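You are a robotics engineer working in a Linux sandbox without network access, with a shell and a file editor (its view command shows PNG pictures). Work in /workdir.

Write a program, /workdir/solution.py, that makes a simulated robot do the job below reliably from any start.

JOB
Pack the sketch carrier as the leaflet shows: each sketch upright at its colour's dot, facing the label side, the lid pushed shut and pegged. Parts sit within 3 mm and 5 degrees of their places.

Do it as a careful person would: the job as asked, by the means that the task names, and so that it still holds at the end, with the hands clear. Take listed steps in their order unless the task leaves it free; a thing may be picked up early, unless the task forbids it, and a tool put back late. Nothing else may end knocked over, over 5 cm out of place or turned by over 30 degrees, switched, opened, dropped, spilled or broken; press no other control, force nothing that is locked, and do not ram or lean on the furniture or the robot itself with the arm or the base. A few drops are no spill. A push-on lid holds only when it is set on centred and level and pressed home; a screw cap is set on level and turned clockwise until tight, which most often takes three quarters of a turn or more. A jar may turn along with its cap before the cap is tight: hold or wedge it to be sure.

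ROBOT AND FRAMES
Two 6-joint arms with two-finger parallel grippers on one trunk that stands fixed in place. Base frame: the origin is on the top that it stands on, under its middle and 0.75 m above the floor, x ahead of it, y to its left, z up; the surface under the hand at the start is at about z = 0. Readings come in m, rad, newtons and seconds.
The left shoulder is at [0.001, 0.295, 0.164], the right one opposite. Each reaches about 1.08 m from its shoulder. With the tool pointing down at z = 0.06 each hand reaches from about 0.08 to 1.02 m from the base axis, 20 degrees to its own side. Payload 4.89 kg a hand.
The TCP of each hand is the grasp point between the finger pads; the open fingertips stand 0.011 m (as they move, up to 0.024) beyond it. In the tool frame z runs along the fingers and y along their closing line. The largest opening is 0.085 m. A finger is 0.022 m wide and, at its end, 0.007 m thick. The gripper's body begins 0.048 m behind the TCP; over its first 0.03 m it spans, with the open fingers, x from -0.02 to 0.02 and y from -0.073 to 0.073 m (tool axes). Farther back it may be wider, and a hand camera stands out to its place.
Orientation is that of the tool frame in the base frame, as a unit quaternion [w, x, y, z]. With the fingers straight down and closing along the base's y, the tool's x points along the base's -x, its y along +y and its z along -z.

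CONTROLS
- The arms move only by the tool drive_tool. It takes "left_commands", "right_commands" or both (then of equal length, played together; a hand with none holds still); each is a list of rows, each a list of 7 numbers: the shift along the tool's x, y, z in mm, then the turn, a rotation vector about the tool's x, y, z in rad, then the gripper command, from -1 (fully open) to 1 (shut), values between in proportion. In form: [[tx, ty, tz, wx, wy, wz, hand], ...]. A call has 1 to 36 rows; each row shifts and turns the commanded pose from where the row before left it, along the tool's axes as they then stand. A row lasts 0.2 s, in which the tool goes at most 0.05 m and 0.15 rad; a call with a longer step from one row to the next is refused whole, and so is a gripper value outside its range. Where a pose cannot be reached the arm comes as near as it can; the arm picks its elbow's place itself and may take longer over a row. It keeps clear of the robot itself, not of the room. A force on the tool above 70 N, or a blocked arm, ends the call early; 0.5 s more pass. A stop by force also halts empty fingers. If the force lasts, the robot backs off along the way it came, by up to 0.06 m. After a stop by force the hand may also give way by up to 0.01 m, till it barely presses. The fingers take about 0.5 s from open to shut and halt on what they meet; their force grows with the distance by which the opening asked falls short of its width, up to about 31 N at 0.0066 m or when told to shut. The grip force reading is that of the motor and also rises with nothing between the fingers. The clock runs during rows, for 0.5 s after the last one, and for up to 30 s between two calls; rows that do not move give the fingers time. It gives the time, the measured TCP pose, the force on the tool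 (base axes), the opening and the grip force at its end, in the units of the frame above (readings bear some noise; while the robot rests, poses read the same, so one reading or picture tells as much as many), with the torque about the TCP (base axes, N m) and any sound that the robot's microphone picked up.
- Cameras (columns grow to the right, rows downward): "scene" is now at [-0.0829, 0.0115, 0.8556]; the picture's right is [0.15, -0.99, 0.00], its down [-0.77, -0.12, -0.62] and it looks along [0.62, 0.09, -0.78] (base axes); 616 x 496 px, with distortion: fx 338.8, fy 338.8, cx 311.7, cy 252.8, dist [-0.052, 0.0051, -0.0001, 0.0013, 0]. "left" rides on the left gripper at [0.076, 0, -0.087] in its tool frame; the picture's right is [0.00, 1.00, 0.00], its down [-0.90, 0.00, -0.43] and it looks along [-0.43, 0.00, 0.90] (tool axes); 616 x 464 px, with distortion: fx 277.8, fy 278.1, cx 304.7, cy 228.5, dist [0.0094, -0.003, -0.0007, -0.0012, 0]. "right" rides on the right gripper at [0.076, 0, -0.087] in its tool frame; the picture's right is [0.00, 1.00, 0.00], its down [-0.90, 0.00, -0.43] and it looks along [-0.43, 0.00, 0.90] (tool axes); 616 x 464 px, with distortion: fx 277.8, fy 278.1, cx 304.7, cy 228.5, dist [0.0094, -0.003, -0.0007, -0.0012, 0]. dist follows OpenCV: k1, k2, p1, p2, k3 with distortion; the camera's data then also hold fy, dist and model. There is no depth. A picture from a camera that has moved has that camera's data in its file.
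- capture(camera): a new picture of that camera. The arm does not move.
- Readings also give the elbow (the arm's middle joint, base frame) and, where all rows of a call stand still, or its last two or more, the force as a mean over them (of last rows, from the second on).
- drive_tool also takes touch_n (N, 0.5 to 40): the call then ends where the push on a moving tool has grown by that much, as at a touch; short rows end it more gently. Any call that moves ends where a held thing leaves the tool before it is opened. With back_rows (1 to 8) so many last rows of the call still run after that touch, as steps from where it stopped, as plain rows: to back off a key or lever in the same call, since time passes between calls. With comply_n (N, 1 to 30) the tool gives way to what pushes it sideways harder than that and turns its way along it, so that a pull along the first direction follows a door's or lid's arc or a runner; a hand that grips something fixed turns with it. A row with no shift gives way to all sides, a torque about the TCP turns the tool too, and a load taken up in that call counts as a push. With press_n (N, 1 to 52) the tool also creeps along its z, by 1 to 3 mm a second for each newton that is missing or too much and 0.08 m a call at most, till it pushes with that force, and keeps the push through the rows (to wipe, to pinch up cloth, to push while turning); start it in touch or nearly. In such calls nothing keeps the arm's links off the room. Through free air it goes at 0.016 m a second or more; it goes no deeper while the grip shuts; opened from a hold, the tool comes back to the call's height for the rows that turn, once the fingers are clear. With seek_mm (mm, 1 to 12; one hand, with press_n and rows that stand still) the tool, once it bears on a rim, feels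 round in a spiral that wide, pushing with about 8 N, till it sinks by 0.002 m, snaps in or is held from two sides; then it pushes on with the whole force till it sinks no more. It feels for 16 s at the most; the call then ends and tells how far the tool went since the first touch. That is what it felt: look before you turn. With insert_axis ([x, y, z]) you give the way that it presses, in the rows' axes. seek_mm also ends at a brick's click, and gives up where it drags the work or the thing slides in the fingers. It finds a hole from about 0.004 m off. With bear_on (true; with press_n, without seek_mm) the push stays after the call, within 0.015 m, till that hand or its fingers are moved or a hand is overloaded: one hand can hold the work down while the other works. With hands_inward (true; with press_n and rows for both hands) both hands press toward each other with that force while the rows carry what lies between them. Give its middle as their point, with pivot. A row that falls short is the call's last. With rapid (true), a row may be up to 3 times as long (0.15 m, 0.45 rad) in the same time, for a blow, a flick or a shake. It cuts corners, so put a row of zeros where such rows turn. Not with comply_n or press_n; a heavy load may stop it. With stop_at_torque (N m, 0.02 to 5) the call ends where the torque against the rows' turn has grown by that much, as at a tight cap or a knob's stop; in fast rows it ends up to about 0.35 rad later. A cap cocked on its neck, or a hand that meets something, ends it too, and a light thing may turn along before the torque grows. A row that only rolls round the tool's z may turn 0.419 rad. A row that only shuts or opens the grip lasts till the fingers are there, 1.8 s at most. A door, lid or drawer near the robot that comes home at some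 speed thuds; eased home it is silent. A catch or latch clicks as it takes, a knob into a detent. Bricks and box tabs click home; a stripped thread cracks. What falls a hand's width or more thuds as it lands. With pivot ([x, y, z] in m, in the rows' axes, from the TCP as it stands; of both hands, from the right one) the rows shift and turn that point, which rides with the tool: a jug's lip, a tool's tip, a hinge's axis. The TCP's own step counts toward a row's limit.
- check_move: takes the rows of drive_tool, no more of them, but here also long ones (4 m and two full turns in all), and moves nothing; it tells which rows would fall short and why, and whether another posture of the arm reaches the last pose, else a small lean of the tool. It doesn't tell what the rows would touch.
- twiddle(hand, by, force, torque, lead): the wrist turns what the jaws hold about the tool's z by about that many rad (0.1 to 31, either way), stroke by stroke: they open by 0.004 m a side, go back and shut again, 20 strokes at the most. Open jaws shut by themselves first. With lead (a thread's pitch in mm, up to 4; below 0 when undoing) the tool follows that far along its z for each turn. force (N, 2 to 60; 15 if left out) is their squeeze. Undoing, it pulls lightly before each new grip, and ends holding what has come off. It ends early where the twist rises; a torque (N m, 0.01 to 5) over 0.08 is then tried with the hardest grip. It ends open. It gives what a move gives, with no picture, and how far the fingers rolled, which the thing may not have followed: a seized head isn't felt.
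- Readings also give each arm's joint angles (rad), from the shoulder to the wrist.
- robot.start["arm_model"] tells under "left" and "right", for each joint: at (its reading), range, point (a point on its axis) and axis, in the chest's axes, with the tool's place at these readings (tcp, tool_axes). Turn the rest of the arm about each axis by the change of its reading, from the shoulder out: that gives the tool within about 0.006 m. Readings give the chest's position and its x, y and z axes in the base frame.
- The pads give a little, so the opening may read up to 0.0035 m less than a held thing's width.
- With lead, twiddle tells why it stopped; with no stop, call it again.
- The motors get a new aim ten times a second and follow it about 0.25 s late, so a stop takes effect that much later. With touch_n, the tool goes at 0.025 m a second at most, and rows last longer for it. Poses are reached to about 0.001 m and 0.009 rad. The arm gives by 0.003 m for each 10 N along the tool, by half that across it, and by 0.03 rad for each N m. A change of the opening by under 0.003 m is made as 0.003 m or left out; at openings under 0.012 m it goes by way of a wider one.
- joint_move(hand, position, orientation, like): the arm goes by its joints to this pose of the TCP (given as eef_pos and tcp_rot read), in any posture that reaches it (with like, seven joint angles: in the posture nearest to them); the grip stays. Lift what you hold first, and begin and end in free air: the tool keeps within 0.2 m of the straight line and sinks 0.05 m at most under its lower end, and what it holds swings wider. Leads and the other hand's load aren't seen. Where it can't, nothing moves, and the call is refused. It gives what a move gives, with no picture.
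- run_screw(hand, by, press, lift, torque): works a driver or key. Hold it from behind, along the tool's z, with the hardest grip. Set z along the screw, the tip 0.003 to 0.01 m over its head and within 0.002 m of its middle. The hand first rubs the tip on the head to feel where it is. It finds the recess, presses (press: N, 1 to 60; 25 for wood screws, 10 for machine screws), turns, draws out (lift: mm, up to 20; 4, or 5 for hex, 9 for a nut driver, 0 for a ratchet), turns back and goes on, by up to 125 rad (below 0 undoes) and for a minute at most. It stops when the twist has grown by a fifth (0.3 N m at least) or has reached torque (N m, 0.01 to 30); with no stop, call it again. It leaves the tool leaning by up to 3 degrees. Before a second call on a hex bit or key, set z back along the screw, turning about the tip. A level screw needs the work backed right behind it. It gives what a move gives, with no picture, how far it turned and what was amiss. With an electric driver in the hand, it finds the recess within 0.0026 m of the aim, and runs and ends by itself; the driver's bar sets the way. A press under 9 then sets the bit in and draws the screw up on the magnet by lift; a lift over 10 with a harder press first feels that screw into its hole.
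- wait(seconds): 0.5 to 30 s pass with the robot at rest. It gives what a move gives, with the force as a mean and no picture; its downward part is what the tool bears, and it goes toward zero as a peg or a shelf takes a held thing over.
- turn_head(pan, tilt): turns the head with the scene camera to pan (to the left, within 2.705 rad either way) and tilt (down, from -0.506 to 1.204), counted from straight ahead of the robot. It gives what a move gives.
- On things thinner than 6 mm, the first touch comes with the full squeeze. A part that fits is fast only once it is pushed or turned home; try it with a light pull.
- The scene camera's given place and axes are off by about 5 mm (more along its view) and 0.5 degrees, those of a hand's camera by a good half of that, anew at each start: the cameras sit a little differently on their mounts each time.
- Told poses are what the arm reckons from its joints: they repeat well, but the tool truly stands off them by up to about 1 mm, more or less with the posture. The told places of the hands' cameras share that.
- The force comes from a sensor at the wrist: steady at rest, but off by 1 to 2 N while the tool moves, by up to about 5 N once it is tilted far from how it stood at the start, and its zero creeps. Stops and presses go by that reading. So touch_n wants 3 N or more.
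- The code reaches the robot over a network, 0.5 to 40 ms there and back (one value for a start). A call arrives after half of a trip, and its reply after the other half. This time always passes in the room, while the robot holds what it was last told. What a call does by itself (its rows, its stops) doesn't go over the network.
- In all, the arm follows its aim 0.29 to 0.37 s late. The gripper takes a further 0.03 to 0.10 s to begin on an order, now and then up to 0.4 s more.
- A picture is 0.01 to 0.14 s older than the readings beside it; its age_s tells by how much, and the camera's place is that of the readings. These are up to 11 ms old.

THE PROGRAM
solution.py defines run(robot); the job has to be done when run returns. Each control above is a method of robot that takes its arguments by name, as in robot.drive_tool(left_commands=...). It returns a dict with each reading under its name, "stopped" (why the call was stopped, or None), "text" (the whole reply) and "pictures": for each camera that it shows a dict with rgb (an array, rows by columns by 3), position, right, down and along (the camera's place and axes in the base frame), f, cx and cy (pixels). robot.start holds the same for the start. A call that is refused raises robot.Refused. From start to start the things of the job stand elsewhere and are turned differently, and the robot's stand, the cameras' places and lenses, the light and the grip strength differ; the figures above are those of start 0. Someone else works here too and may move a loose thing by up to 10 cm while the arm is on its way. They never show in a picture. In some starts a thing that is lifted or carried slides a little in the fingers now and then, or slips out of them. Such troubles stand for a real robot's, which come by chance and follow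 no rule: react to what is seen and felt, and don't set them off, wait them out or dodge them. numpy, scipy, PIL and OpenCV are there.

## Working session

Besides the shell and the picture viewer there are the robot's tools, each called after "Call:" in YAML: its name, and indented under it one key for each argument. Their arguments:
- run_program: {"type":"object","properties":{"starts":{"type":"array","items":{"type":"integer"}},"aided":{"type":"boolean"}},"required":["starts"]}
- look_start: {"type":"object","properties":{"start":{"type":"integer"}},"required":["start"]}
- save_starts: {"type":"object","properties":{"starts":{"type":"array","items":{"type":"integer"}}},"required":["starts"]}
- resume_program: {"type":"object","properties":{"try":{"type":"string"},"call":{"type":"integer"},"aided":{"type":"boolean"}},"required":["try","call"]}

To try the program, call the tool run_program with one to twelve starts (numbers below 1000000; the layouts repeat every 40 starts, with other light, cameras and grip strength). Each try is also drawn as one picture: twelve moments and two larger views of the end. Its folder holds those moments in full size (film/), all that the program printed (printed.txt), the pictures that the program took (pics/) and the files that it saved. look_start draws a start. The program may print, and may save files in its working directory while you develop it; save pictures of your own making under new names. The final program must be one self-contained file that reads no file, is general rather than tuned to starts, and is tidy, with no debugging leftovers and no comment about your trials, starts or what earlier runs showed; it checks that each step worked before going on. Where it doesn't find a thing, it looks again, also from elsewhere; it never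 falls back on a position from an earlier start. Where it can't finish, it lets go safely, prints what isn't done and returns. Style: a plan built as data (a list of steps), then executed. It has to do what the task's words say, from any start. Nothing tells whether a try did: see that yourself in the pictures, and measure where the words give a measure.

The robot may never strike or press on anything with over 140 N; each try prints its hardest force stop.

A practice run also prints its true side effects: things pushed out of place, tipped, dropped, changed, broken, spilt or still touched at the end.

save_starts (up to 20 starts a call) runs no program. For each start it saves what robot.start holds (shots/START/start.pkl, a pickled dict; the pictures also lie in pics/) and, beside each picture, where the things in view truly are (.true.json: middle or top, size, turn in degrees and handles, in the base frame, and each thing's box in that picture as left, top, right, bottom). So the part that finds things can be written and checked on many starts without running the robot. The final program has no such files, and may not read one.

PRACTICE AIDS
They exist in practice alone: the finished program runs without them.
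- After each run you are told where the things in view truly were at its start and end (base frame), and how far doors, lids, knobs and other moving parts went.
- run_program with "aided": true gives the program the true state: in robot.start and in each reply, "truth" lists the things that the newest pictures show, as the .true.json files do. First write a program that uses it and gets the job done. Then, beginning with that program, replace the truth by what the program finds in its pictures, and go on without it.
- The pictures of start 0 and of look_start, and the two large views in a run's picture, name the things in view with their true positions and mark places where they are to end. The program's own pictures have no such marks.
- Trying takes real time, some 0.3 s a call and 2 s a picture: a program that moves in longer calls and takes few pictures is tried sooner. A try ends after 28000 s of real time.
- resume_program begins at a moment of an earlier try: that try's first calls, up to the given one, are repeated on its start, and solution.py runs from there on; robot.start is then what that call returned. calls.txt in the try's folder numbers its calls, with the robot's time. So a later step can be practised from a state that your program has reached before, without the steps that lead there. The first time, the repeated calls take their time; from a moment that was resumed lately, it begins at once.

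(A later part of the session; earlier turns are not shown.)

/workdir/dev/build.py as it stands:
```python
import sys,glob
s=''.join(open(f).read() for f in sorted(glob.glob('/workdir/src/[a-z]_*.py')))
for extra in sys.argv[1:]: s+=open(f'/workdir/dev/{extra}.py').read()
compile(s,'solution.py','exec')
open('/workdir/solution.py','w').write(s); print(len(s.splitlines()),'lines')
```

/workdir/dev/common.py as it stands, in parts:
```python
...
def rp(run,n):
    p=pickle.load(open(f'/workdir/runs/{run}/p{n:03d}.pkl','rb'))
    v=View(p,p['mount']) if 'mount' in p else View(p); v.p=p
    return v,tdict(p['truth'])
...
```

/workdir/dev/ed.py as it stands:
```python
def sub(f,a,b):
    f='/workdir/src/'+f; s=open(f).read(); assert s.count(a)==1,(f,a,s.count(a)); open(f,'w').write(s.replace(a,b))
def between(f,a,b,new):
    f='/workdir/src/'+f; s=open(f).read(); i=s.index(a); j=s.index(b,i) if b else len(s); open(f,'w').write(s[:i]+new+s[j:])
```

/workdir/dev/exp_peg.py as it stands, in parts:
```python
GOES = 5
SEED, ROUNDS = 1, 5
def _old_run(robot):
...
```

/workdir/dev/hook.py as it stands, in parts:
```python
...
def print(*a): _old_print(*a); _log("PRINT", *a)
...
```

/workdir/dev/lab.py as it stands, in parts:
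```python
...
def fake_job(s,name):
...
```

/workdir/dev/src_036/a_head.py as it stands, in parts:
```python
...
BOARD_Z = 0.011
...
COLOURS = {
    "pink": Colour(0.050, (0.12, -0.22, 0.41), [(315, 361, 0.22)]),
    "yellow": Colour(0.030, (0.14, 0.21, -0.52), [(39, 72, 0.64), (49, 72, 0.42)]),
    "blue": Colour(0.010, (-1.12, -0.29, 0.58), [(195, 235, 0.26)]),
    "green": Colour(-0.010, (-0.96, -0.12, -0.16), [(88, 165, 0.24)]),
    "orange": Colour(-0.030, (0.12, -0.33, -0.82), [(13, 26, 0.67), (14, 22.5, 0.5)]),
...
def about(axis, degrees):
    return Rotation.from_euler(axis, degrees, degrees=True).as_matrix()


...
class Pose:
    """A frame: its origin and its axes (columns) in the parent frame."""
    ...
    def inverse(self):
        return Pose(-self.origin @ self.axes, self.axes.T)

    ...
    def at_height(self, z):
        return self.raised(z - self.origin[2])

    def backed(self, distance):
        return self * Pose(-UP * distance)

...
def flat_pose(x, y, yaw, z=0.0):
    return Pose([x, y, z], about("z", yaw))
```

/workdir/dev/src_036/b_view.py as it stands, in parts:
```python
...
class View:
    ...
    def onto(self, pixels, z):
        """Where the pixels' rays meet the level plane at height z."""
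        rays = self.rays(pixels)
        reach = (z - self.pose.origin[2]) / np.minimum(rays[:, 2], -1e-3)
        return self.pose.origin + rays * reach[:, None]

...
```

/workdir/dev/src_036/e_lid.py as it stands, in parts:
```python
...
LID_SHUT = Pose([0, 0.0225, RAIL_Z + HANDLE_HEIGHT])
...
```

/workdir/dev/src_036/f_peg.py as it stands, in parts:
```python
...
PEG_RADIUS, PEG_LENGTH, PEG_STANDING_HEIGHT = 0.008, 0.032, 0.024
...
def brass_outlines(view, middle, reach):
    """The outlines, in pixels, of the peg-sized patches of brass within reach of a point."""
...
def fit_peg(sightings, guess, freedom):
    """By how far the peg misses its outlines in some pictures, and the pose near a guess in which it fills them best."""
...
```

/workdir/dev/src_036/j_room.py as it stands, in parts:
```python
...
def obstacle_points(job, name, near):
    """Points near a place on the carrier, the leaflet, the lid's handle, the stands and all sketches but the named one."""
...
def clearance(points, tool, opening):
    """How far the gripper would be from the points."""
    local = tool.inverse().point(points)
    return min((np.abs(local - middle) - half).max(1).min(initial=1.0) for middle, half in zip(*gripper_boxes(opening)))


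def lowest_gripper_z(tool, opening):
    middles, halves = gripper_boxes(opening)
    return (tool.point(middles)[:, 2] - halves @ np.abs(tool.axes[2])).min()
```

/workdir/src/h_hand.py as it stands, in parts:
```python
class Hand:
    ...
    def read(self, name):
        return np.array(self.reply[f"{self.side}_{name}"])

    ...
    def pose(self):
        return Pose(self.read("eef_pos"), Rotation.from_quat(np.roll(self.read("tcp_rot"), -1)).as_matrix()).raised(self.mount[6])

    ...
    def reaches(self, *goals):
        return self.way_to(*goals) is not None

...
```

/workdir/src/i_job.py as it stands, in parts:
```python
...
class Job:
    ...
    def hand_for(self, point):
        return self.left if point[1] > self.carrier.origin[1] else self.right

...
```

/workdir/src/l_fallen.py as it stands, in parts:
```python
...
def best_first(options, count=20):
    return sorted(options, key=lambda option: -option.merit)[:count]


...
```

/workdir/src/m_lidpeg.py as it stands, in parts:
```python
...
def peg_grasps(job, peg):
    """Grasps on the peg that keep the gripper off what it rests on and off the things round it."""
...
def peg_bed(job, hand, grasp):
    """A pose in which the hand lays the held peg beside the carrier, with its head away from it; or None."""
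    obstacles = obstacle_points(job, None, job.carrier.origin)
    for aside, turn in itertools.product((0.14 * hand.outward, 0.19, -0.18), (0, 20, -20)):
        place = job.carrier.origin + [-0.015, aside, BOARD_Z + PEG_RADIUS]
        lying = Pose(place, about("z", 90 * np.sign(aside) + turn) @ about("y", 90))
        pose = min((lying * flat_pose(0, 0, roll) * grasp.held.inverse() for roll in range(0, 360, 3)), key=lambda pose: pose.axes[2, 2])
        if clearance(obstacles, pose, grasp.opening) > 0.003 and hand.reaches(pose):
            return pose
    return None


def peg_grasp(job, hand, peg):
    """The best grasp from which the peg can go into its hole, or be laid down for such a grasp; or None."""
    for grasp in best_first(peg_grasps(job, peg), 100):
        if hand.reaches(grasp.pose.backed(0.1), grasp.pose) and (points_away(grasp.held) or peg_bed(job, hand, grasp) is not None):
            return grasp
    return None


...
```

View /workdir/dev/m.png

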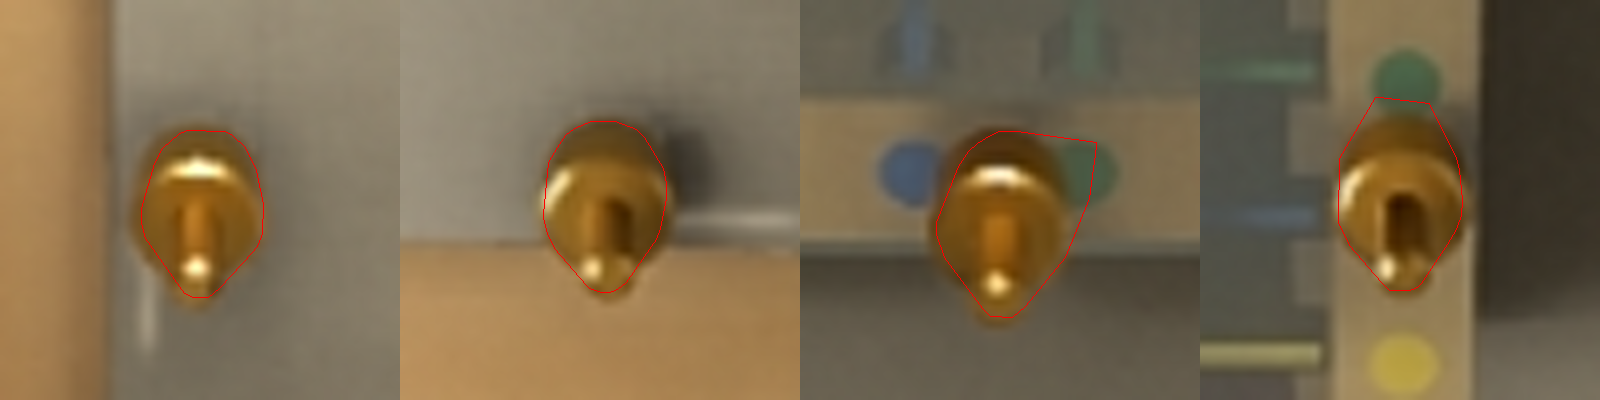

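```bash
cd /workdir/dev; cat > peg3.py <<'E'
from common import *
import re
def hyp(sightings,floor):
    view, outline = sightings[-1]
    middle = view.onto((outline.min(0) + outline.max(0)) / 2, floor + 0.015)[0]
    out=[]
    for nm,axes,h in [('pin-down',np.eye(3),0.024),('head-down',about('x',180),0.008)]:
        m,p=fit_peg(sightings,Pose(middle,axes).at_height(floor+h),np.array([.01,.01,.01,0,0,0]))
        out.append((m*1000,p.origin[2]*1000))
    return out
for run in sorted(glob.glob('/workdir/runs/03*')):
    if not os.path.exists(run+'/log.txt'): continue
    L=open(run+'/log.txt').read().split('\n'); r=os.path.basename(run); pics=[]
    for l in L:
        if l.startswith('   PIC') and 'sight_peg' in l: pics.append(int(l.split()[1]))
        if l.strip().startswith('sight_peg') and 'None' not in l:
            nums=[float(x) for x in re.findall(r'-?\d+\.?\d*',l)]; near=np.array(nums[:3])/1000
            S=[]
            for n in pics[-2:]:
                try: v,_=rp(r,n)
                except FileNotFoundError: break
                os_=list(brass_outlines(v,near,0.02))
                if os_: S.append((v,os_[0]))
            if len(S)==2:
                h=hyp(S,0.011 if near[2]<0.08 else 0.1135)
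                print(r,pics[-1],'z',nums[2],'az',nums[5],'pin %.2f z%.1f  head %.2f z%.1f  d %.2f'%(*h[0],*h[1],h[1][0]-h[0][0]))
E
python3 peg3.py
```

```text
031_start38 16 z 36.6 az 100.0 pin 0.68 z36.5  head 0.91 z34.0  d 0.23
031_start38 23 z 18.5 az -0.8 pin 2.94 z18.5  head 3.21 z16.5  d 0.27
031_start38 26 z 18.4 az -2.0 pin 2.94 z18.4  head 3.19 z16.7  d 0.26
031_start38 29 z 18.6 az -0.2 pin 2.95 z18.6  head 3.20 z16.7  d 0.25
031_start38 32 z 19.0 az 2.7 pin 3.01 z18.7  head 3.25 z16.6  d 0.24
031_start38 35 z 19.3 az 4.8 pin 3.06 z18.5  head 3.33 z17.3  d 0.27
031_start38 44 z 18.4 az 1.2 pin 2.98 z18.4  head 3.23 z16.1  d 0.25
031_start38 47 z 18.8 az 1.1 pin 2.96 z18.5  head 3.21 z16.5  d 0.25
031_start38 50 z 18.8 az 1.0 pin 2.96 z18.8  head 3.22 z16.6  d 0.26
031_start38 53 z 19.1 az -1.6 pin 2.91 z19.1  head 3.16 z17.0  d 0.25
031_start38 56 z 18.5 az 1.7 pin 3.03 z17.8  head 3.31 z16.7  d 0.28
031_start38 65 z 18.6 az 2.6 pin 3.01 z18.2  head 3.26 z16.2  d 0.24
031_start38 68 z 19.1 az 4.4 pin 2.99 z18.7  head 3.25 z16.7  d 0.26
031_start38 71 z 19.5 az 1.8 pin 2.95 z19.4  head 3.21 z17.3  d 0.25
031_start38 74 z 18.7 az 0.7 pin 2.98 z18.7  head 3.24 z16.6  d 0.26
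031_start38 77 z 19.2 az 2.9 pin 3.04 z18.6  head 3.29 z17.4  d 0.26
032_start38 16 z 36.8 az 100.0 pin 0.58 z37.0  head 0.78 z34.1  d 0.20
032_start38 24 z 22.3 az 12.9 pin 3.20 z21.9  head 3.54 z19.1  d 0.34
032_start38 30 z 22.0 az 11.3 pin 3.20 z21.9  head 3.53 z18.7  d 0.33
032_start38 36 z 23.2 az 15.5 pin 3.26 z23.3  head 3.59 z20.2  d 0.33
033_start38 16 z 36.3 az 100.0 pin 0.51 z36.4  head 0.79 z33.6  d 0.28
033_start38 23 z 19.0 az 0.0 pin 2.87 z19.4  head 3.15 z17.6  d 0.27
033_start38 28 z 19.0 az 0.0 pin 2.89 z19.1  head 3.16 z17.2  d 0.27
033_start38 33 z 19.0 az 0.0 pin 2.93 z19.0  head 3.21 z17.2  d 0.28
033_start38 38 z 19.0 az 0.0 pin 2.92 z18.9  head 3.20 z17.2  d 0.28
033_start38 43 z 19.0 az 0.0 pin 2.91 z18.5  head 3.18 z16.6  d 0.27
033_start38 47 z 19.0 az 0.0 pin 2.93 z18.2  head 3.16 z15.8  d 0.24
033_start38 54 z 35.8 az 100.0 pin 0.33 z35.7  head 0.74 z32.4  d 0.41
033_start38 61 z 36.1 az 100.0 pin 0.39 z36.3  head 0.80 z32.8  d 0.41
033_start38 69 z 139.0 az 100.0 pin 5.58 z141.4  head 6.06 z138.3  d 0.48
033_start38 76 z 19.0 az 0.0 pin 2.81 z20.6  head 3.07 z17.8  d 0.26
033_start38 81 z 19.0 az 0.0 pin 2.78 z20.0  head 3.04 z17.2  d 0.26
033_start38 86 z 19.0 az 0.0 pin 2.83 z20.7  head 3.08 z17.9  d 0.26
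033_start38 91 z 19.0 az 0.0 pin 2.80 z19.7  head 3.06 z16.9  d 0.25
033_start38 96 z 19.0 az 0.0 pin 2.79 z20.7  head 3.05 z17.9  d 0.26
036_start39 52 z 36.9 az 100.0 pin 0.35 z37.0  head 0.80 z33.5  d 0.45
036_start41 49 z 35.9 az 100.0 pin 0.41 z35.9  head 0.85 z32.2  d 0.43
036_start44 49 z 36.2 az 100.0 pin 0.32 z36.0  head 0.79 z32.1  d 0.47
036_start47 49 z 35.7 az 100.0 pin 0.37 z35.6  head 0.82 z31.8  d 0.44
036_start49 49 z 35.7 az 100.0 pin 0.30 z35.7  head 0.73 z32.3  d 0.43
036_start61 49 z 36.0 az 100.0 pin 0.34 z36.0  head 0.74 z32.4  d 0.41
036_start62 49 z 25.8 az 100.0 pin 0.38 z26.0  head 0.70 z23.1  d 0.32
036_start63 49 z 35.9 az 100.0 pin 0.32 z35.9  head 0.82 z32.1  d 0.50
036_start64 50 z 35.3 az 100.0 pin 0.33 z35.3  head 0.75 z31.5  d 0.42
036_start64 55 z 19.0 az 0.0 pin 2.67 z20.3  head 2.86 z16.9  d 0.19
036_start64 60 z 19.0 az 0.0 pin 2.59 z19.9  head 2.76 z16.7  d 0.18
036_start64 65 z 19.0 az 0.0 pin 2.47 z19.7  head 2.63 z17.3  d 0.16
036_start64 70 z 19.0 az 0.0 pin 2.60 z20.2  head 2.77 z17.0  d 0.16
036_start64 75 z 19.0 az 0.0 pin 2.80 z19.5  head 3.01 z16.2  d 0.21
036_start64 80 z 19.0 az 0.0 pin 2.73 z20.8  head 2.93 z16.8  d 0.20
036_start64 85 z 19.0 az 0.0 pin 2.67 z20.2  head 2.86 z16.6  d 0.19
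036_start64 91 z 19.0 az 0.0 pin 2.64 z20.9  head 2.84 z17.8  d 0.20
036_start70 53 z 35.5 az 100.0 pin 0.37 z35.5  head 0.79 z31.8  d 0.42
036_start78 49 z 36.8 az 100.0 pin 0.40 z36.9  head 0.71 z33.6  d 0.31
039_start38 16 z 36.2 az 100.0 pin 0.70 z36.3  head 0.85 z33.8  d 0.15
039_start38 23 z 19.0 az 0.0 pin 2.89 z20.3  head 3.17 z18.6  d 0.28
039_start38 28 z 19.0 az 0.0 pin 2.88 z19.8  head 3.16 z18.2  d 0.28
039_start38 32 z 19.0 az 0.0 pin 2.96 z19.3  head 3.20 z17.1  d 0.25
039_start38 39 z 35.5 az 100.0 pin 0.32 z35.5  head 0.73 z32.1  d 0.41
039_start38 46 z 23.3 az 100.0 pin 0.61 z23.4  head 0.32 z20.8  d -0.29
039_start38 54 z 125.8 az 100.0 pin 0.96 z126.0  head 0.78 z123.2  d -0.18
039_start38 62 z 125.6 az 100.0 pin 0.94 z125.8  head 0.77 z123.0  d -0.17
039_start38 70 z 126.5 az 100.0 pin 0.98 z126.4  head 0.77 z123.5  d -0.20
039_start38 78 z 126.6 az 100.0 pin 0.91 z126.9  head 0.71 z123.9  d -0.20
```

```bash
cd /workdir; cat > /tmp/e.py <<'E'
exec(open('dev/ed.py').read())
between('f_peg.py','''    guesses = [(0.0, np.eye(3), PEG_STANDING_HEIGHT''','''    fits = []
    for doubt''','''    guesses = [(0.0, np.eye(3), PEG_STANDING_HEIGHT, [0.01, 0.01, rise, 0, 0, 0])]
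    for free in {0, rise}:
        guesses += [(0.03 * free, about("x", 180), PEG_RADIUS, [0.01, 0.01, free, 0, 0, 0])]
        guesses += [(0.0002 + 0.03 * free, axes, PEG_RADIUS, [free, 0.01, 0.01, 0.5, 20 * free, 0]) for axes in lying]
''')
E
cat dev/ed.py; python3 /tmp/e.py; sed -n 44,64p src/f_peg.py; grep -n " 67[0-9]\.\| 68[0-5]\." runs/039_start38/calls.txt | cut -c1-150
```

```text
def sub(f,a,b):
    f='/workdir/src/'+f; s=open(f).read(); assert s.count(a)==1,(f,a,s.count(a)); open(f,'w').write(s.replace(a,b))
def between(f,a,b,new):
    f='/workdir/src/'+f; s=open(f).read(); i=s.index(a); j=s.index(b,i) if b else len(s); open(f,'w').write(s[:i]+new+s[j:])


def fit_any_peg(sightings, floor):
    """As fit_peg, for a peg that stands on its pin, stands on its head or lies, at about the height floor.

    Two pictures also tell its height and its slope; the less likely attitudes count as worse fits.
    """
    view, outline = sightings[-1]
    middle = view.onto((outline.min(0) + outline.max(0)) / 2, floor + 0.015)[0]
    rise, lying = 0.01 * (len(sightings) > 1), [about("z", yaw) @ about("y", 90) for yaw in range(0, 360, 90)]
    guesses = [(0.0, np.eye(3), PEG_STANDING_HEIGHT, [0.01, 0.01, rise, 0, 0, 0])]
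    for free in {0, rise}:
        guesses += [(0.03 * free, about("x", 180), PEG_RADIUS, [0.01, 0.01, free, 0, 0, 0])]
        guesses += [(0.0002 + 0.03 * free, axes, PEG_RADIUS, [free, 0.01, 0.01, 0.5, 20 * free, 0]) for axes in lying]
    fits = []
    for doubt, axes, height, freedom in guesses:
        miss, pose = fit_peg(sightings, Pose(middle, axes).at_height(floor + height), np.array(freedom))
        fits.append((miss + doubt, pose))
    return min(fits, key=lambda fit: fit[0])


488:488 670.6 s drive_tool
489:489 670.6 s check_move
490:490 670.7 s check_move
491:491 677.6 s drive_tool
492:492 677.7 s check_move
493:493 684.9 s drive_tool
494:494 684.9 s capture
495:495 685.0 s check_move
496:496 685.1 s check_move
```

```bash
cd /workdir; sed -i 's/^SEED, ROUNDS = 1, 5/SEED, ROUNDS = 2, 6/' dev/exp_peg.py; python3 dev/build.py hook exp_peg
```

```text
2117 lines
```

Call:
resume_program:
  try: "039_start38"
  call: 491

```text
start 38: the program ran to its end; ended at 1681 s after 2521 calls; force stops 0; side effects: none; picture: runs/040_start38/film.png
truly, at the start (base frame, m): pink sea sketch middle [0.511, -0.22, 0.056], turned 90.0 degrees; yellow sea sketch middle [0.401, 0.355, 0.056], turned 90.0 degrees; blue sea sketch middle [0.401, -0.22, 0.056], turned 90.0 degrees; green sea sketch middle [0.511, 0.355, 0.056], turned 90.0 degrees; orange sea sketch middle [0.621, -0.22, 0.056], turned 90.0 degrees; purple sea sketch middle [0.621, 0.355, 0.056], turned 90.0 degrees; sliding lid middle [0.562, 0.187, 0.023], turned 78.0 degrees; locking peg middle [0.568, -0.073, 0.027], turned -104.0 degrees; sketch carrier middle [0.465, 0.006, 0.065], turned 90.0 degrees; sketch carrier work board middle [0.5, 0.05, 0.015], turned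 90.0 degrees; sketch carrier leaflet middle [0.172, 0.031, 0.133], turned 92.0 degrees
truly, at the end (base frame, m): pink sea sketch middle [0.526, -0.006, 0.062], turned 92.0 degrees; yellow sea sketch middle [0.506, -0.006, 0.062], turned 92.0 degrees; blue sea sketch middle [0.486, -0.008, 0.062], turned 92.0 degrees; green sea sketch middle [0.466, -0.008, 0.062], turned 92.0 degrees; orange sea sketch middle [0.446, -0.008, 0.062], turned 92.0 degrees; purple sea sketch middle [0.426, -0.008, 0.062], turned 92.0 degrees; sliding lid middle [0.476, 0.002, 0.122], turned 91.0 degrees; locking peg middle [0.654, -0.103, 0.027], turned -164.0 degrees
peg the lid: it doesn't show where it can be taken
peg the lid: it doesn't show where it can be taken
peg the lid: it doesn't show where it can be taken
peg the lid: it doesn't show where it can be taken
peg the lid: it doesn't show where it can be taken
RESULT peg 0 False 962
```

```bash
cd /workdir; awk '/===== peg/{f++} f==1' runs/040_start38/log.txt | cut -c1-200 | uniq -c -w 60 | head -50
```

```text
      1 ===== peg the lid
      1  723.7 r take_peg/locate_peg/peg_spots [606.  -94.2 299.9] e[-0.3 -0.3  0.8] r[ 0.   0.  -0.4] F[ 0.4  0.  -0.3] gap30.0  
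      1    PIC 14 right take_peg/locate_peg/peg_spots TRUTH 
      1       find_peg ['[ 653.9 -103.3   19. ] a[   0.   -0. -100.]']
      1  726.7 r take_peg/locate_peg/sight_peg [ 654.8 -139.2  167.7] e[-0.1  0.2  0.5] r[ 0.   0.  -0.1] F[ 0.9  0.3 -0.5] gap30.0  
      1    PIC 15 right take_peg/locate_peg/sight_peg TRUTH 
      1       find_peg ['[ 653.5 -103.    19. ] a[   0.   -0. -100.]']
      1  731.6 r take_peg/locate_peg/sight_peg [ 617.6 -103.9  167.7] e[-0.2 -0.3 -0.4] r[-0.2 -0.2 -0.1] F[ 0.4 -0.5 -0.3] gap30.0  
      1    PIC 16 right take_peg/locate_peg/sight_peg TRUTH 
      1       find_peg ['[ 654.  -103.7   19. ] a[   0.   -0. -100.]']
      1       sight_peg [ 653.8 -103.4   19. ] a[   0.   -0. -100.]
      1  753.2 r take_peg/locate_peg/peg_spots [606.  -36.2 299.9] e[ 0.5 -0.7  0.1] r[0.1 0.1 0.1] F[ 0.5 -0.7 -1.2] gap30.0  
      1    PIC 17 right take_peg/locate_peg/peg_spots TRUTH 
      1       find_peg ['[ 653.4 -104.2   19. ] a[   0.   -0. -100.]']
      1  761.0 r take_peg/locate_peg/sight_peg [ 654.3 -140.1  167.7] e[-0.7  0.1 -0.5] r[ 0.2  0.  -0.2] F[ 0.9  0.  -0.1] gap30.0  
      1    PIC 18 right take_peg/locate_peg/sight_peg TRUTH 
      1       find_peg ['[ 653.6 -103.1   19. ] a[   0.   -0. -100.]']
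      1  766.0 r take_peg/locate_peg/sight_peg [ 617.6 -104.   167.7] e[-0.1  0.2  0. ] r[ 0.3 -0.1 -0.2] F[ 0.4  0.8 -0.1] gap30.0  
      1    PIC 19 right take_peg/locate_peg/sight_peg TRUTH 
      1       find_peg ['[ 654.3 -103.5   19. ] a[   0.   -0. -100.]']
      1       sight_peg [ 653.9 -103.3   19. ] a[   0.   -0. -100.]
      1  786.5 r take_peg/locate_peg/peg_spots [ 576.  -234.2  299.9] e[-0.1  0.3 -0. ] r[ 0.2 -0.   0. ] F[ 0.9  0.8 -1. ] gap30.0  
      1    PIC 20 right take_peg/locate_peg/peg_spots TRUTH 
      1       find_peg ['[ 654.4 -103.6   19. ] a[   0.   -0. -100.]']
      1  789.7 r take_peg/locate_peg/sight_peg [ 655.3 -139.5  167.7] e[-0.5 -0.6 -0.1] r[-0.   0.2 -0.1] F[ 0.6 -0.6 -0.4] gap30.0  
      1    PIC 21 right take_peg/locate_peg/sight_peg TRUTH 
      1       find_peg ['[ 653.7 -103.2   19. ] a[   0.   -0. -100.]']
      1  794.7 r take_peg/locate_peg/sight_peg [ 617.8 -104.1  167.7] e[-0.   0.3  0.2] r[-0.1 -0.1 -0.2] F[ 1.  -0.5  0. ] gap30.0  
      1    PIC 22 right take_peg/locate_peg/sight_peg TRUTH 
      1       find_peg ['[ 654.1 -103.7   19. ] a[   0.   -0. -100.]']
      1       sight_peg [ 653.9 -103.5   19. ] a[   0.   -0. -100.]
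      1  815.5 r take_peg/locate_peg/peg_spots [476.  -14.2 299.9] e[-0.   0.2 -0.7] r[ 0.2 -0.   0.1] F[ 0.6 -0.2 -0.9] gap30.0  
      1    PIC 23 right take_peg/locate_peg/peg_spots TRUTH 
      1       find_peg ['[ 654.1 -104.    19. ] a[   0.   -0. -100.]']
      1  819.1 r take_peg/locate_peg/sight_peg [ 655.  -139.9  167.7] e[ 0.4 -0.2 -0.5] r[ 0.1  0.2 -0.2] F[ 0.7  0.  -0.7] gap30.0  
      1    PIC 24 right take_peg/locate_peg/sight_peg TRUTH 
      1       find_peg ['[ 653.6 -103.1   19. ] a[   0.   -0. -100.]']
      1  824.0 r take_peg/locate_peg/sight_peg [ 617.7 -104.   167.7] e[ 0.3 -0.1 -0.3] r[-0.1 -0.  -0. ] F[ 0.2 -0.1 -0.3] gap30.0  
      1    PIC 25 right take_peg/locate_peg/sight_peg TRUTH 
      1       find_peg ['[ 654.4 -103.6   19. ] a[   0.   -0. -100.]']
      1       sight_peg [ 654.  -103.4   19. ] a[   0.   -0. -100.]
      1  845.8 r peg_spots/peg_hand/park [ 360. -340.  380.] e[-0.1  0.5  0.7] r[-0.   0.2  0.1] F[ 1.3  0.  -0.4] gap30.0  
      1  849.6 l take_peg/locate_peg/peg_spots [605.8 132.1 299.2] e[-0.2 -0.3  0.3] r[0.1 0.1 0.2] F[0.9 0.  0.6] gap30.0  
      1    PIC 26 left take_peg/locate_peg/peg_spots TRUTH 
      1       find_peg []
      1  853.1 l peg_spots/peg_hand/park [360. 340. 380.] e[ 0.1 -0.1 -0.5] r[0.1 0.1 0.2] F[0.7 0.3 0. ] gap30.0  
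      1  857.4 r take_peg/locate_peg/peg_spots [ 372.1 -150.2  339.5] e[ 0.3  0.  -0.7] r[-0.3  0.1 -0.1] F[ 0.3  0.4 -0.6] gap30.0  
      1    PIC 27 right take_peg/locate_peg/peg_spots TRUTH 
      1       find_peg []
      1  861.6 r peg_spots/peg_hand/park [ 360. -340.  380.] e[-0.3  0.2  0.4] r[-0.1 -0.2 -0.2] F[ 0.4 -0.3 -1.2] gap30.0  
```

```bash
cd /workdir; cat > /tmp/e.py <<'E'
exec(open('dev/ed.py').read())
sub('m_lidpeg.py','''for aside, turn in itertools.product((0.14 * hand.outward, 0.19, -0.18), (0, 20, -20)):''','''for turn, aside in itertools.product((0, 20, -20, 90, -90), (0.14 * hand.outward, 0.19, -0.18)):''')
E
cd dev; cat > peg4.py <<'E'
from lab import *
job=fake_job(38 if os.path.exists('/workdir/shots/38') else 1,'purple'); job.packed=set(COLOURS); job.lid=job.carrier*LID_SHUT
for h in (job.left,job.right): h.arm.leaflet_x=job.carrier.origin[0]-0.29
print(job.carrier.origin)
for off in [(0.178,-0.103),(0.13,-0.02),(0.14,0.08),(0.0,-0.14)]:
    peg=Pose(job.carrier.origin+[*off,0.019],about('x',180))
    hand=job.hand_for(peg.origin-[0,0.11,0])
    gs=best_first(peg_grasps(job,peg),100)
    print(off,len(gs),[round(float(np.degrees(np.arccos(-g.pose.axes[2,2])))) for g in gs][:100:6])
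    t=time.time(); g=peg_grasp(job,hand,peg); print('  ',g and (g.merit,-g.pose.axes[:,2],g.held.origin*1000), time.time()-t)
    if g: b=peg_bed(job,hand,g); print('   bed',(b.origin-job.carrier.origin)*1000,-b.axes[:,2],lowest_gripper_z(b,g.opening))
E
python3 peg4.py; cd ..; python3 /tmp/e.py; cd dev; python3 peg4.py
```

```text
[0.47 0.01 0.  ]
(0.178, -0.103) 100 [0, 12, 12, 12, 0, 0, 12, 12, 0, 0, 12, 12, 12, 12, 12, 24, 12]
   None 12.446093559265137
(0.13, -0.02) 68 [0, 12, 12, 12, 24, 12, 24, 24, 45, 45, 45, 12]
   None 10.392054557800293
(0.14, 0.08) 100 [0, 0, 12, 12, 0, 12, 12, 12, 12, 12, 24, 24, 45, 24, 45, 45, 0]
   None 13.345369338989258
(0.0, -0.14) 77 [0, 12, 12, 0, 12, 24, 24, 24, 12, 12, 12, 45, 45]
   None 8.119571924209595
[0.47 0.01 0.  ]
(0.178, -0.103) 100 [0, 12, 12, 12, 0, 0, 12, 12, 0, 0, 12, 12, 12, 12, 12, 24, 12]
   None 28.56287932395935
(0.13, -0.02) 68 [0, 12, 12, 12, 24, 12, 24, 24, 45, 45, 45, 12]
   None 23.730290412902832
(0.14, 0.08) 100 [0, 0, 12, 12, 0, 12, 12, 12, 12, 12, 24, 24, 45, 24, 45, 45, 0]
   None 26.862767457962036
(0.0, -0.14) 77 [0, 12, 12, 0, 12, 24, 24, 24, 12, 12, 12, 45, 45]
   None 20.772234201431274
```

```bash
cd /workdir/dev; cat > peg5.py <<'E'
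from lab import *
job=fake_job(38 if os.path.exists('/workdir/shots/38') else 1,'purple'); job.packed=set(COLOURS); job.lid=job.carrier*LID_SHUT
for h in (job.left,job.right): h.arm.leaflet_x=job.carrier.origin[0]-0.29
peg=Pose(job.carrier.origin+[0.178,-0.103,0.019],about('x',180)); hand=job.right
gs=[g for g in best_first(peg_grasps(job,peg),300)]
obstacles = obstacle_points(job, None, job.carrier.origin)
for tilt in (0,24,45):
  G=[g for g in gs if abs(np.degrees(np.arccos(-g.pose.axes[2,2]))-tilt)<2]; print(tilt,len(G),[hand.reaches(g.pose.backed(0.1),g.pose) for g in G[:12]])
  for grasp in G[:2]:
    print(grasp.merit,grasp.held.origin*1000,grasp.held.axes[:,2])
    for pitch in (90,60):
      for turn in (0,90,-90,180):
        aside=-0.14
        place = job.carrier.origin + [-0.015, aside, BOARD_Z + PEG_RADIUS]
        lying = Pose(place, about("z", 90 * np.sign(aside) + turn) @ about("y", 180-pitch))
        pose = min((lying * flat_pose(0, 0, roll) * grasp.held.inverse() for roll in range(0, 360, 3)), key=lambda pose: pose.axes[2, 2])
        print('   ',pitch,turn,'back',-pose.axes[:,2],'camz %.2f'%pose.axes[2,0],'clr %.1f'%(1000*clearance(obstacles, pose, grasp.opening)),'low %.1f'%(1000*lowest_gripper_z(pose,grasp.opening)),hand.reaches(pose))
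E
python3 peg5.py
```

```text
0 40 [True, True, True, True, True, True, True, True, True, True, True, True]
0.007299999999999999 [ 0.   0.  17.5] [ 0. -0.  1.]
    90 0 back [-0.  1. -0.] camz 1.00 clr -38.5 low -41.0 False
    90 90 back [-1.  0. -0.] camz 1.00 clr -39.4 low -41.0 False
    90 -90 back [ 1.  0. -0.] camz 1.00 clr -4.0 low -41.0 False
    90 180 back [-0. -1. -0.] camz 1.00 clr -17.0 low -41.0 True
    60 0 back [-0.    0.87  0.5 ] camz 0.35 clr -38.8 low -4.8 True
    60 90 back [-0.87  0.    0.5 ] camz 0.35 clr -30.6 low -4.8 True
    60 -90 back [ 0.87 -0.    0.5 ] camz 0.35 clr 7.8 low -4.8 True
    60 180 back [-0.   -0.87  0.5 ] camz 0.35 clr -3.9 low -4.8 True
0.007075 [ 0.   0.  17.5] [ 0. -0.  1.]
    90 0 back [-0.  1. -0.] camz 0.71 clr -38.5 low -65.9 False
    90 90 back [-1.  0. -0.] camz 0.71 clr -37.5 low -65.9 False
    90 -90 back [ 1.  0. -0.] camz 0.71 clr -5.4 low -65.9 False
    90 180 back [-0. -1. -0.] camz 0.71 clr -13.1 low -65.9 True
    60 0 back [-0.    0.87  0.5 ] camz 0.81 clr -38.9 low 0.9 True
    60 90 back [-0.87  0.    0.5 ] camz 0.81 clr -30.2 low 0.9 False
    60 -90 back [ 0.87 -0.    0.5 ] camz 0.81 clr -4.1 low 0.9 True
    60 180 back [-0.   -0.87  0.5 ] camz 0.81 clr -7.0 low 0.9 True
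24 42 [True, True, True, True, True, True, True, True, True, True, True, True]
0.00010395213207048566 [ 0.    0.   20.45] [-0.41  0.    0.91]
    90 0 back [-0.    0.91  0.41] camz -0.91 clr -54.1 low -29.9 True
    90 90 back [-0.91  0.    0.41] camz -0.91 clr -25.4 low -29.9 True
    90 -90 back [0.91 0.   0.41] camz -0.91 clr -3.0 low -29.9 False
    90 180 back [-0.   -0.91  0.41] camz -0.91 clr -5.0 low -29.9 True
    60 0 back [-0.    0.59  0.81] camz -0.59 clr -37.3 low 10.6 True
    60 90 back [-0.59  0.    0.81] camz -0.59 clr -28.1 low 10.6 True
    60 -90 back [0.59 0.   0.81] camz -0.59 clr -3.0 low 10.6 True
    60 180 back [-0.   -0.59  0.81] camz -0.59 clr 14.2 low 10.6 True
-8.774746934963988e-05 [-3.5   0.   18.89] [-0.41  0.    0.91]
    90 0 back [-0.    0.91  0.41] camz -0.91 clr -55.7 low -33.7 True
    90 90 back [-0.91  0.    0.41] camz -0.91 clr -23.8 low -33.7 True
    90 -90 back [0.91 0.   0.41] camz -0.91 clr -4.0 low -33.7 False
    90 180 back [-0.   -0.91  0.41] camz -0.91 clr -6.0 low -33.7 True
    60 0 back [-0.    0.59  0.81] camz -0.59 clr -35.5 low 7.3 True
    60 90 back [-0.59  0.    0.81] camz -0.59 clr -31.6 low 7.3 True
    60 -90 back [0.59 0.   0.81] camz -0.59 clr -3.0 low 7.3 True
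    60 180 back [-0.   -0.59  0.81] camz -0.59 clr 10.7 low 7.3 True
45 22 [True, True, True, True, True, True, True, True, True, True, False, True]
-0.0069749999999999986 [-7.   0.  17.5] [-0.71  0.    0.71]
    90 0 back [-0.    0.71  0.71] camz -0.71 clr -38.0 low 2.5 True
    90 90 back [-0.71  0.    0.71] camz -0.71 clr -56.4 low 2.5 True
    90 -90 back [ 0.71 -0.    0.71] camz -0.71 clr -3.0 low 2.5 True
    90 180 back [-0.   -0.71  0.71] camz -0.71 clr 0.6 low 2.5 True
    60 0 back [0.   0.26 0.97] camz -0.26 clr -19.9 low 9.2 True
    60 90 back [-0.26  0.    0.97] camz -0.26 clr -3.0 low 9.2 True
    60 -90 back [ 0.26 -0.    0.97] camz -0.26 clr -3.0 low 9.2 True
    60 180 back [-0.   -0.26  0.97] camz -0.26 clr 19.2 low 9.2 True
-0.008440618157306158 [-3.5   0.   20.72] [-0.71  0.    0.71]
    90 0 back [-0.    0.71  0.71] camz -0.71 clr -38.0 low 7.3 True
    90 90 back [-0.71  0.    0.71] camz -0.71 clr -56.4 low 7.3 True
    90 -90 back [ 0.71 -0.    0.71] camz -0.71 clr -3.0 low 7.3 True
    90 180 back [-0.   -0.71  0.71] camz -0.71 clr 4.1 low 7.3 True
    60 0 back [0.   0.26 0.97] camz -0.26 clr -16.6 low 13.2 True
    60 90 back [-0.26  0.    0.97] camz -0.26 clr -3.0 low 13.2 True
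    60 -90 back [ 0.26 -0.    0.97] camz -0.26 clr -3.0 low 13.2 True
    60 180 back [-0.   -0.26  0.97] camz -0.26 clr 22.7 low 13.2 True
```

```bash
cd /workdir; cat > /tmp/e.py <<'E'
exec(open('dev/ed.py').read())
between('m_lidpeg.py','def peg_bed','def peg_grasp(','''def peg_bed(job, hand, grasp):
    """A pose in which the hand lays the held peg beside the carrier, head outward, or lets it topple if its pin is up; or None."""
    obstacles, pitch = obstacle_points(job, None, job.carrier.origin), -120 if grasp.held.axes[2, 2] > 0.6 else 90
    for aside, turn in itertools.product((0.14 * hand.outward, 0.19, -0.18), (0, 20, -20)):
        place = job.carrier.origin + [-0.015, aside, BOARD_Z + PEG_RADIUS]
        lying = Pose(place, about("z", 90 * np.sign(aside) + turn) @ about("y", pitch))
        pose = min((lying * flat_pose(0, 0, roll) * grasp.held.inverse() for roll in range(0, 360, 3)), key=lambda pose: pose.axes[2, 2])
        if pose.axes[2, 2] > -0.6:
            break
        if clearance(obstacles, pose, grasp.opening) > 0.003 and hand.reaches(pose):
            return pose
    return None


''')
E
python3 /tmp/e.py; cd dev; python3 peg4.py; cd ..; python3 dev/build.py hook exp_peg
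```

```text
[0.47 0.01 0.  ]
(0.178, -0.103) 100 [0, 12, 12, 12, 0, 0, 12, 12, 0, 0, 12, 12, 12, 12, 12, 24, 12]
   (np.float64(0.0059605870015147135), array([-0.15,  0.15,  0.98]), array([ 0.  ,  0.  , 18.41])) 3.9594621658325195
   bed [ -15.   -153.68   31.32] [ 0.   -0.74  0.67] 0.007901804791645851
(0.13, -0.02) 68 [0, 12, 12, 12, 24, 12, 24, 24, 45, 45, 45, 12]
   (np.float64(0.0013470258660598007), array([ 0.21, -0.  ,  0.98]), array([-0.  ,  0.  , 18.41])) 3.6331124305725098
   bed [ -15.   -153.68   31.32] [ 0.   -0.74  0.67] 0.007901804791645928
(0.14, 0.08) 100 [0, 0, 12, 12, 0, 12, 12, 12, 12, 12, 24, 24, 45, 24, 45, 45, 0]
   (np.float64(0.001817456169321646), array([0.15, 0.15, 0.98]), array([ 0.  ,  0.  , 18.41])) 3.7523672580718994
   bed [ -15.   -153.68   31.32] [ 0.   -0.74  0.67] 0.007901804791645851
(0.0, -0.14) 77 [0, 12, 12, 0, 12, 24, 24, 24, 12, 12, 12, 45, 45]
   (np.float64(0.005585587001514713), array([-0.  , -0.21,  0.98]), array([ 0.  ,  0.  , 18.41])) 3.466862201690674
   bed [ -15.   -153.68   31.32] [ 0.   -0.74  0.67] 0.007901804791645858
2119 lines
```

Call:
resume_program:
  try: "039_start38"
  call: 491

```text
start 38: the program ran to its end; ended at 1113 s after 303 calls; force stops 0; side effects: none; picture: runs/041_start38/film.png
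truly, at the start (base frame, m): pink sea sketch middle [0.511, -0.22, 0.056], turned 90.0 degrees; yellow sea sketch middle [0.401, 0.355, 0.056], turned 90.0 degrees; blue sea sketch middle [0.401, -0.22, 0.056], turned 90.0 degrees; green sea sketch middle [0.511, 0.355, 0.056], turned 90.0 degrees; orange sea sketch middle [0.621, -0.22, 0.056], turned 90.0 degrees; purple sea sketch middle [0.621, 0.355, 0.056], turned 90.0 degrees; sliding lid middle [0.562, 0.187, 0.023], turned 78.0 degrees; locking peg middle [0.568, -0.073, 0.027], turned -104.0 degrees; sketch carrier middle [0.465, 0.006, 0.065], turned 90.0 degrees; sketch carrier work board middle [0.5, 0.05, 0.015], turned 90.0 degrees; sketch carrier leaflet middle [0.172, 0.031, 0.133], turned 92.0 degrees
truly, at the end (base frame, m): pink sea sketch middle [0.526, -0.006, 0.062], turned 92.0 degrees; yellow sea sketch middle [0.506, -0.006, 0.062], turned 92.0 degrees; blue sea sketch middle [0.486, -0.008, 0.062], turned 92.0 degrees; green sea sketch middle [0.466, -0.008, 0.062], turned 92.0 degrees; orange sea sketch middle [0.446, -0.008, 0.062], turned 92.0 degrees; purple sea sketch middle [0.426, -0.008, 0.062], turned 92.0 degrees; sliding lid middle [0.475, 0.002, 0.122], turned 91.0 degrees; locking peg middle [0.59, -0.086, 0.019], turned -180.0 degrees
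peg the lid: it isn't in its hole
RESULT peg 0 True 179
peg the lid: the fingers met something on their way in
peg the lid: the fingers met something on their way in
peg the lid: the fingers met something on their way in
peg the lid: the fingers met something on their way in
peg the lid: the fingers met something on their way in
RESULT peg 1 False 196
```

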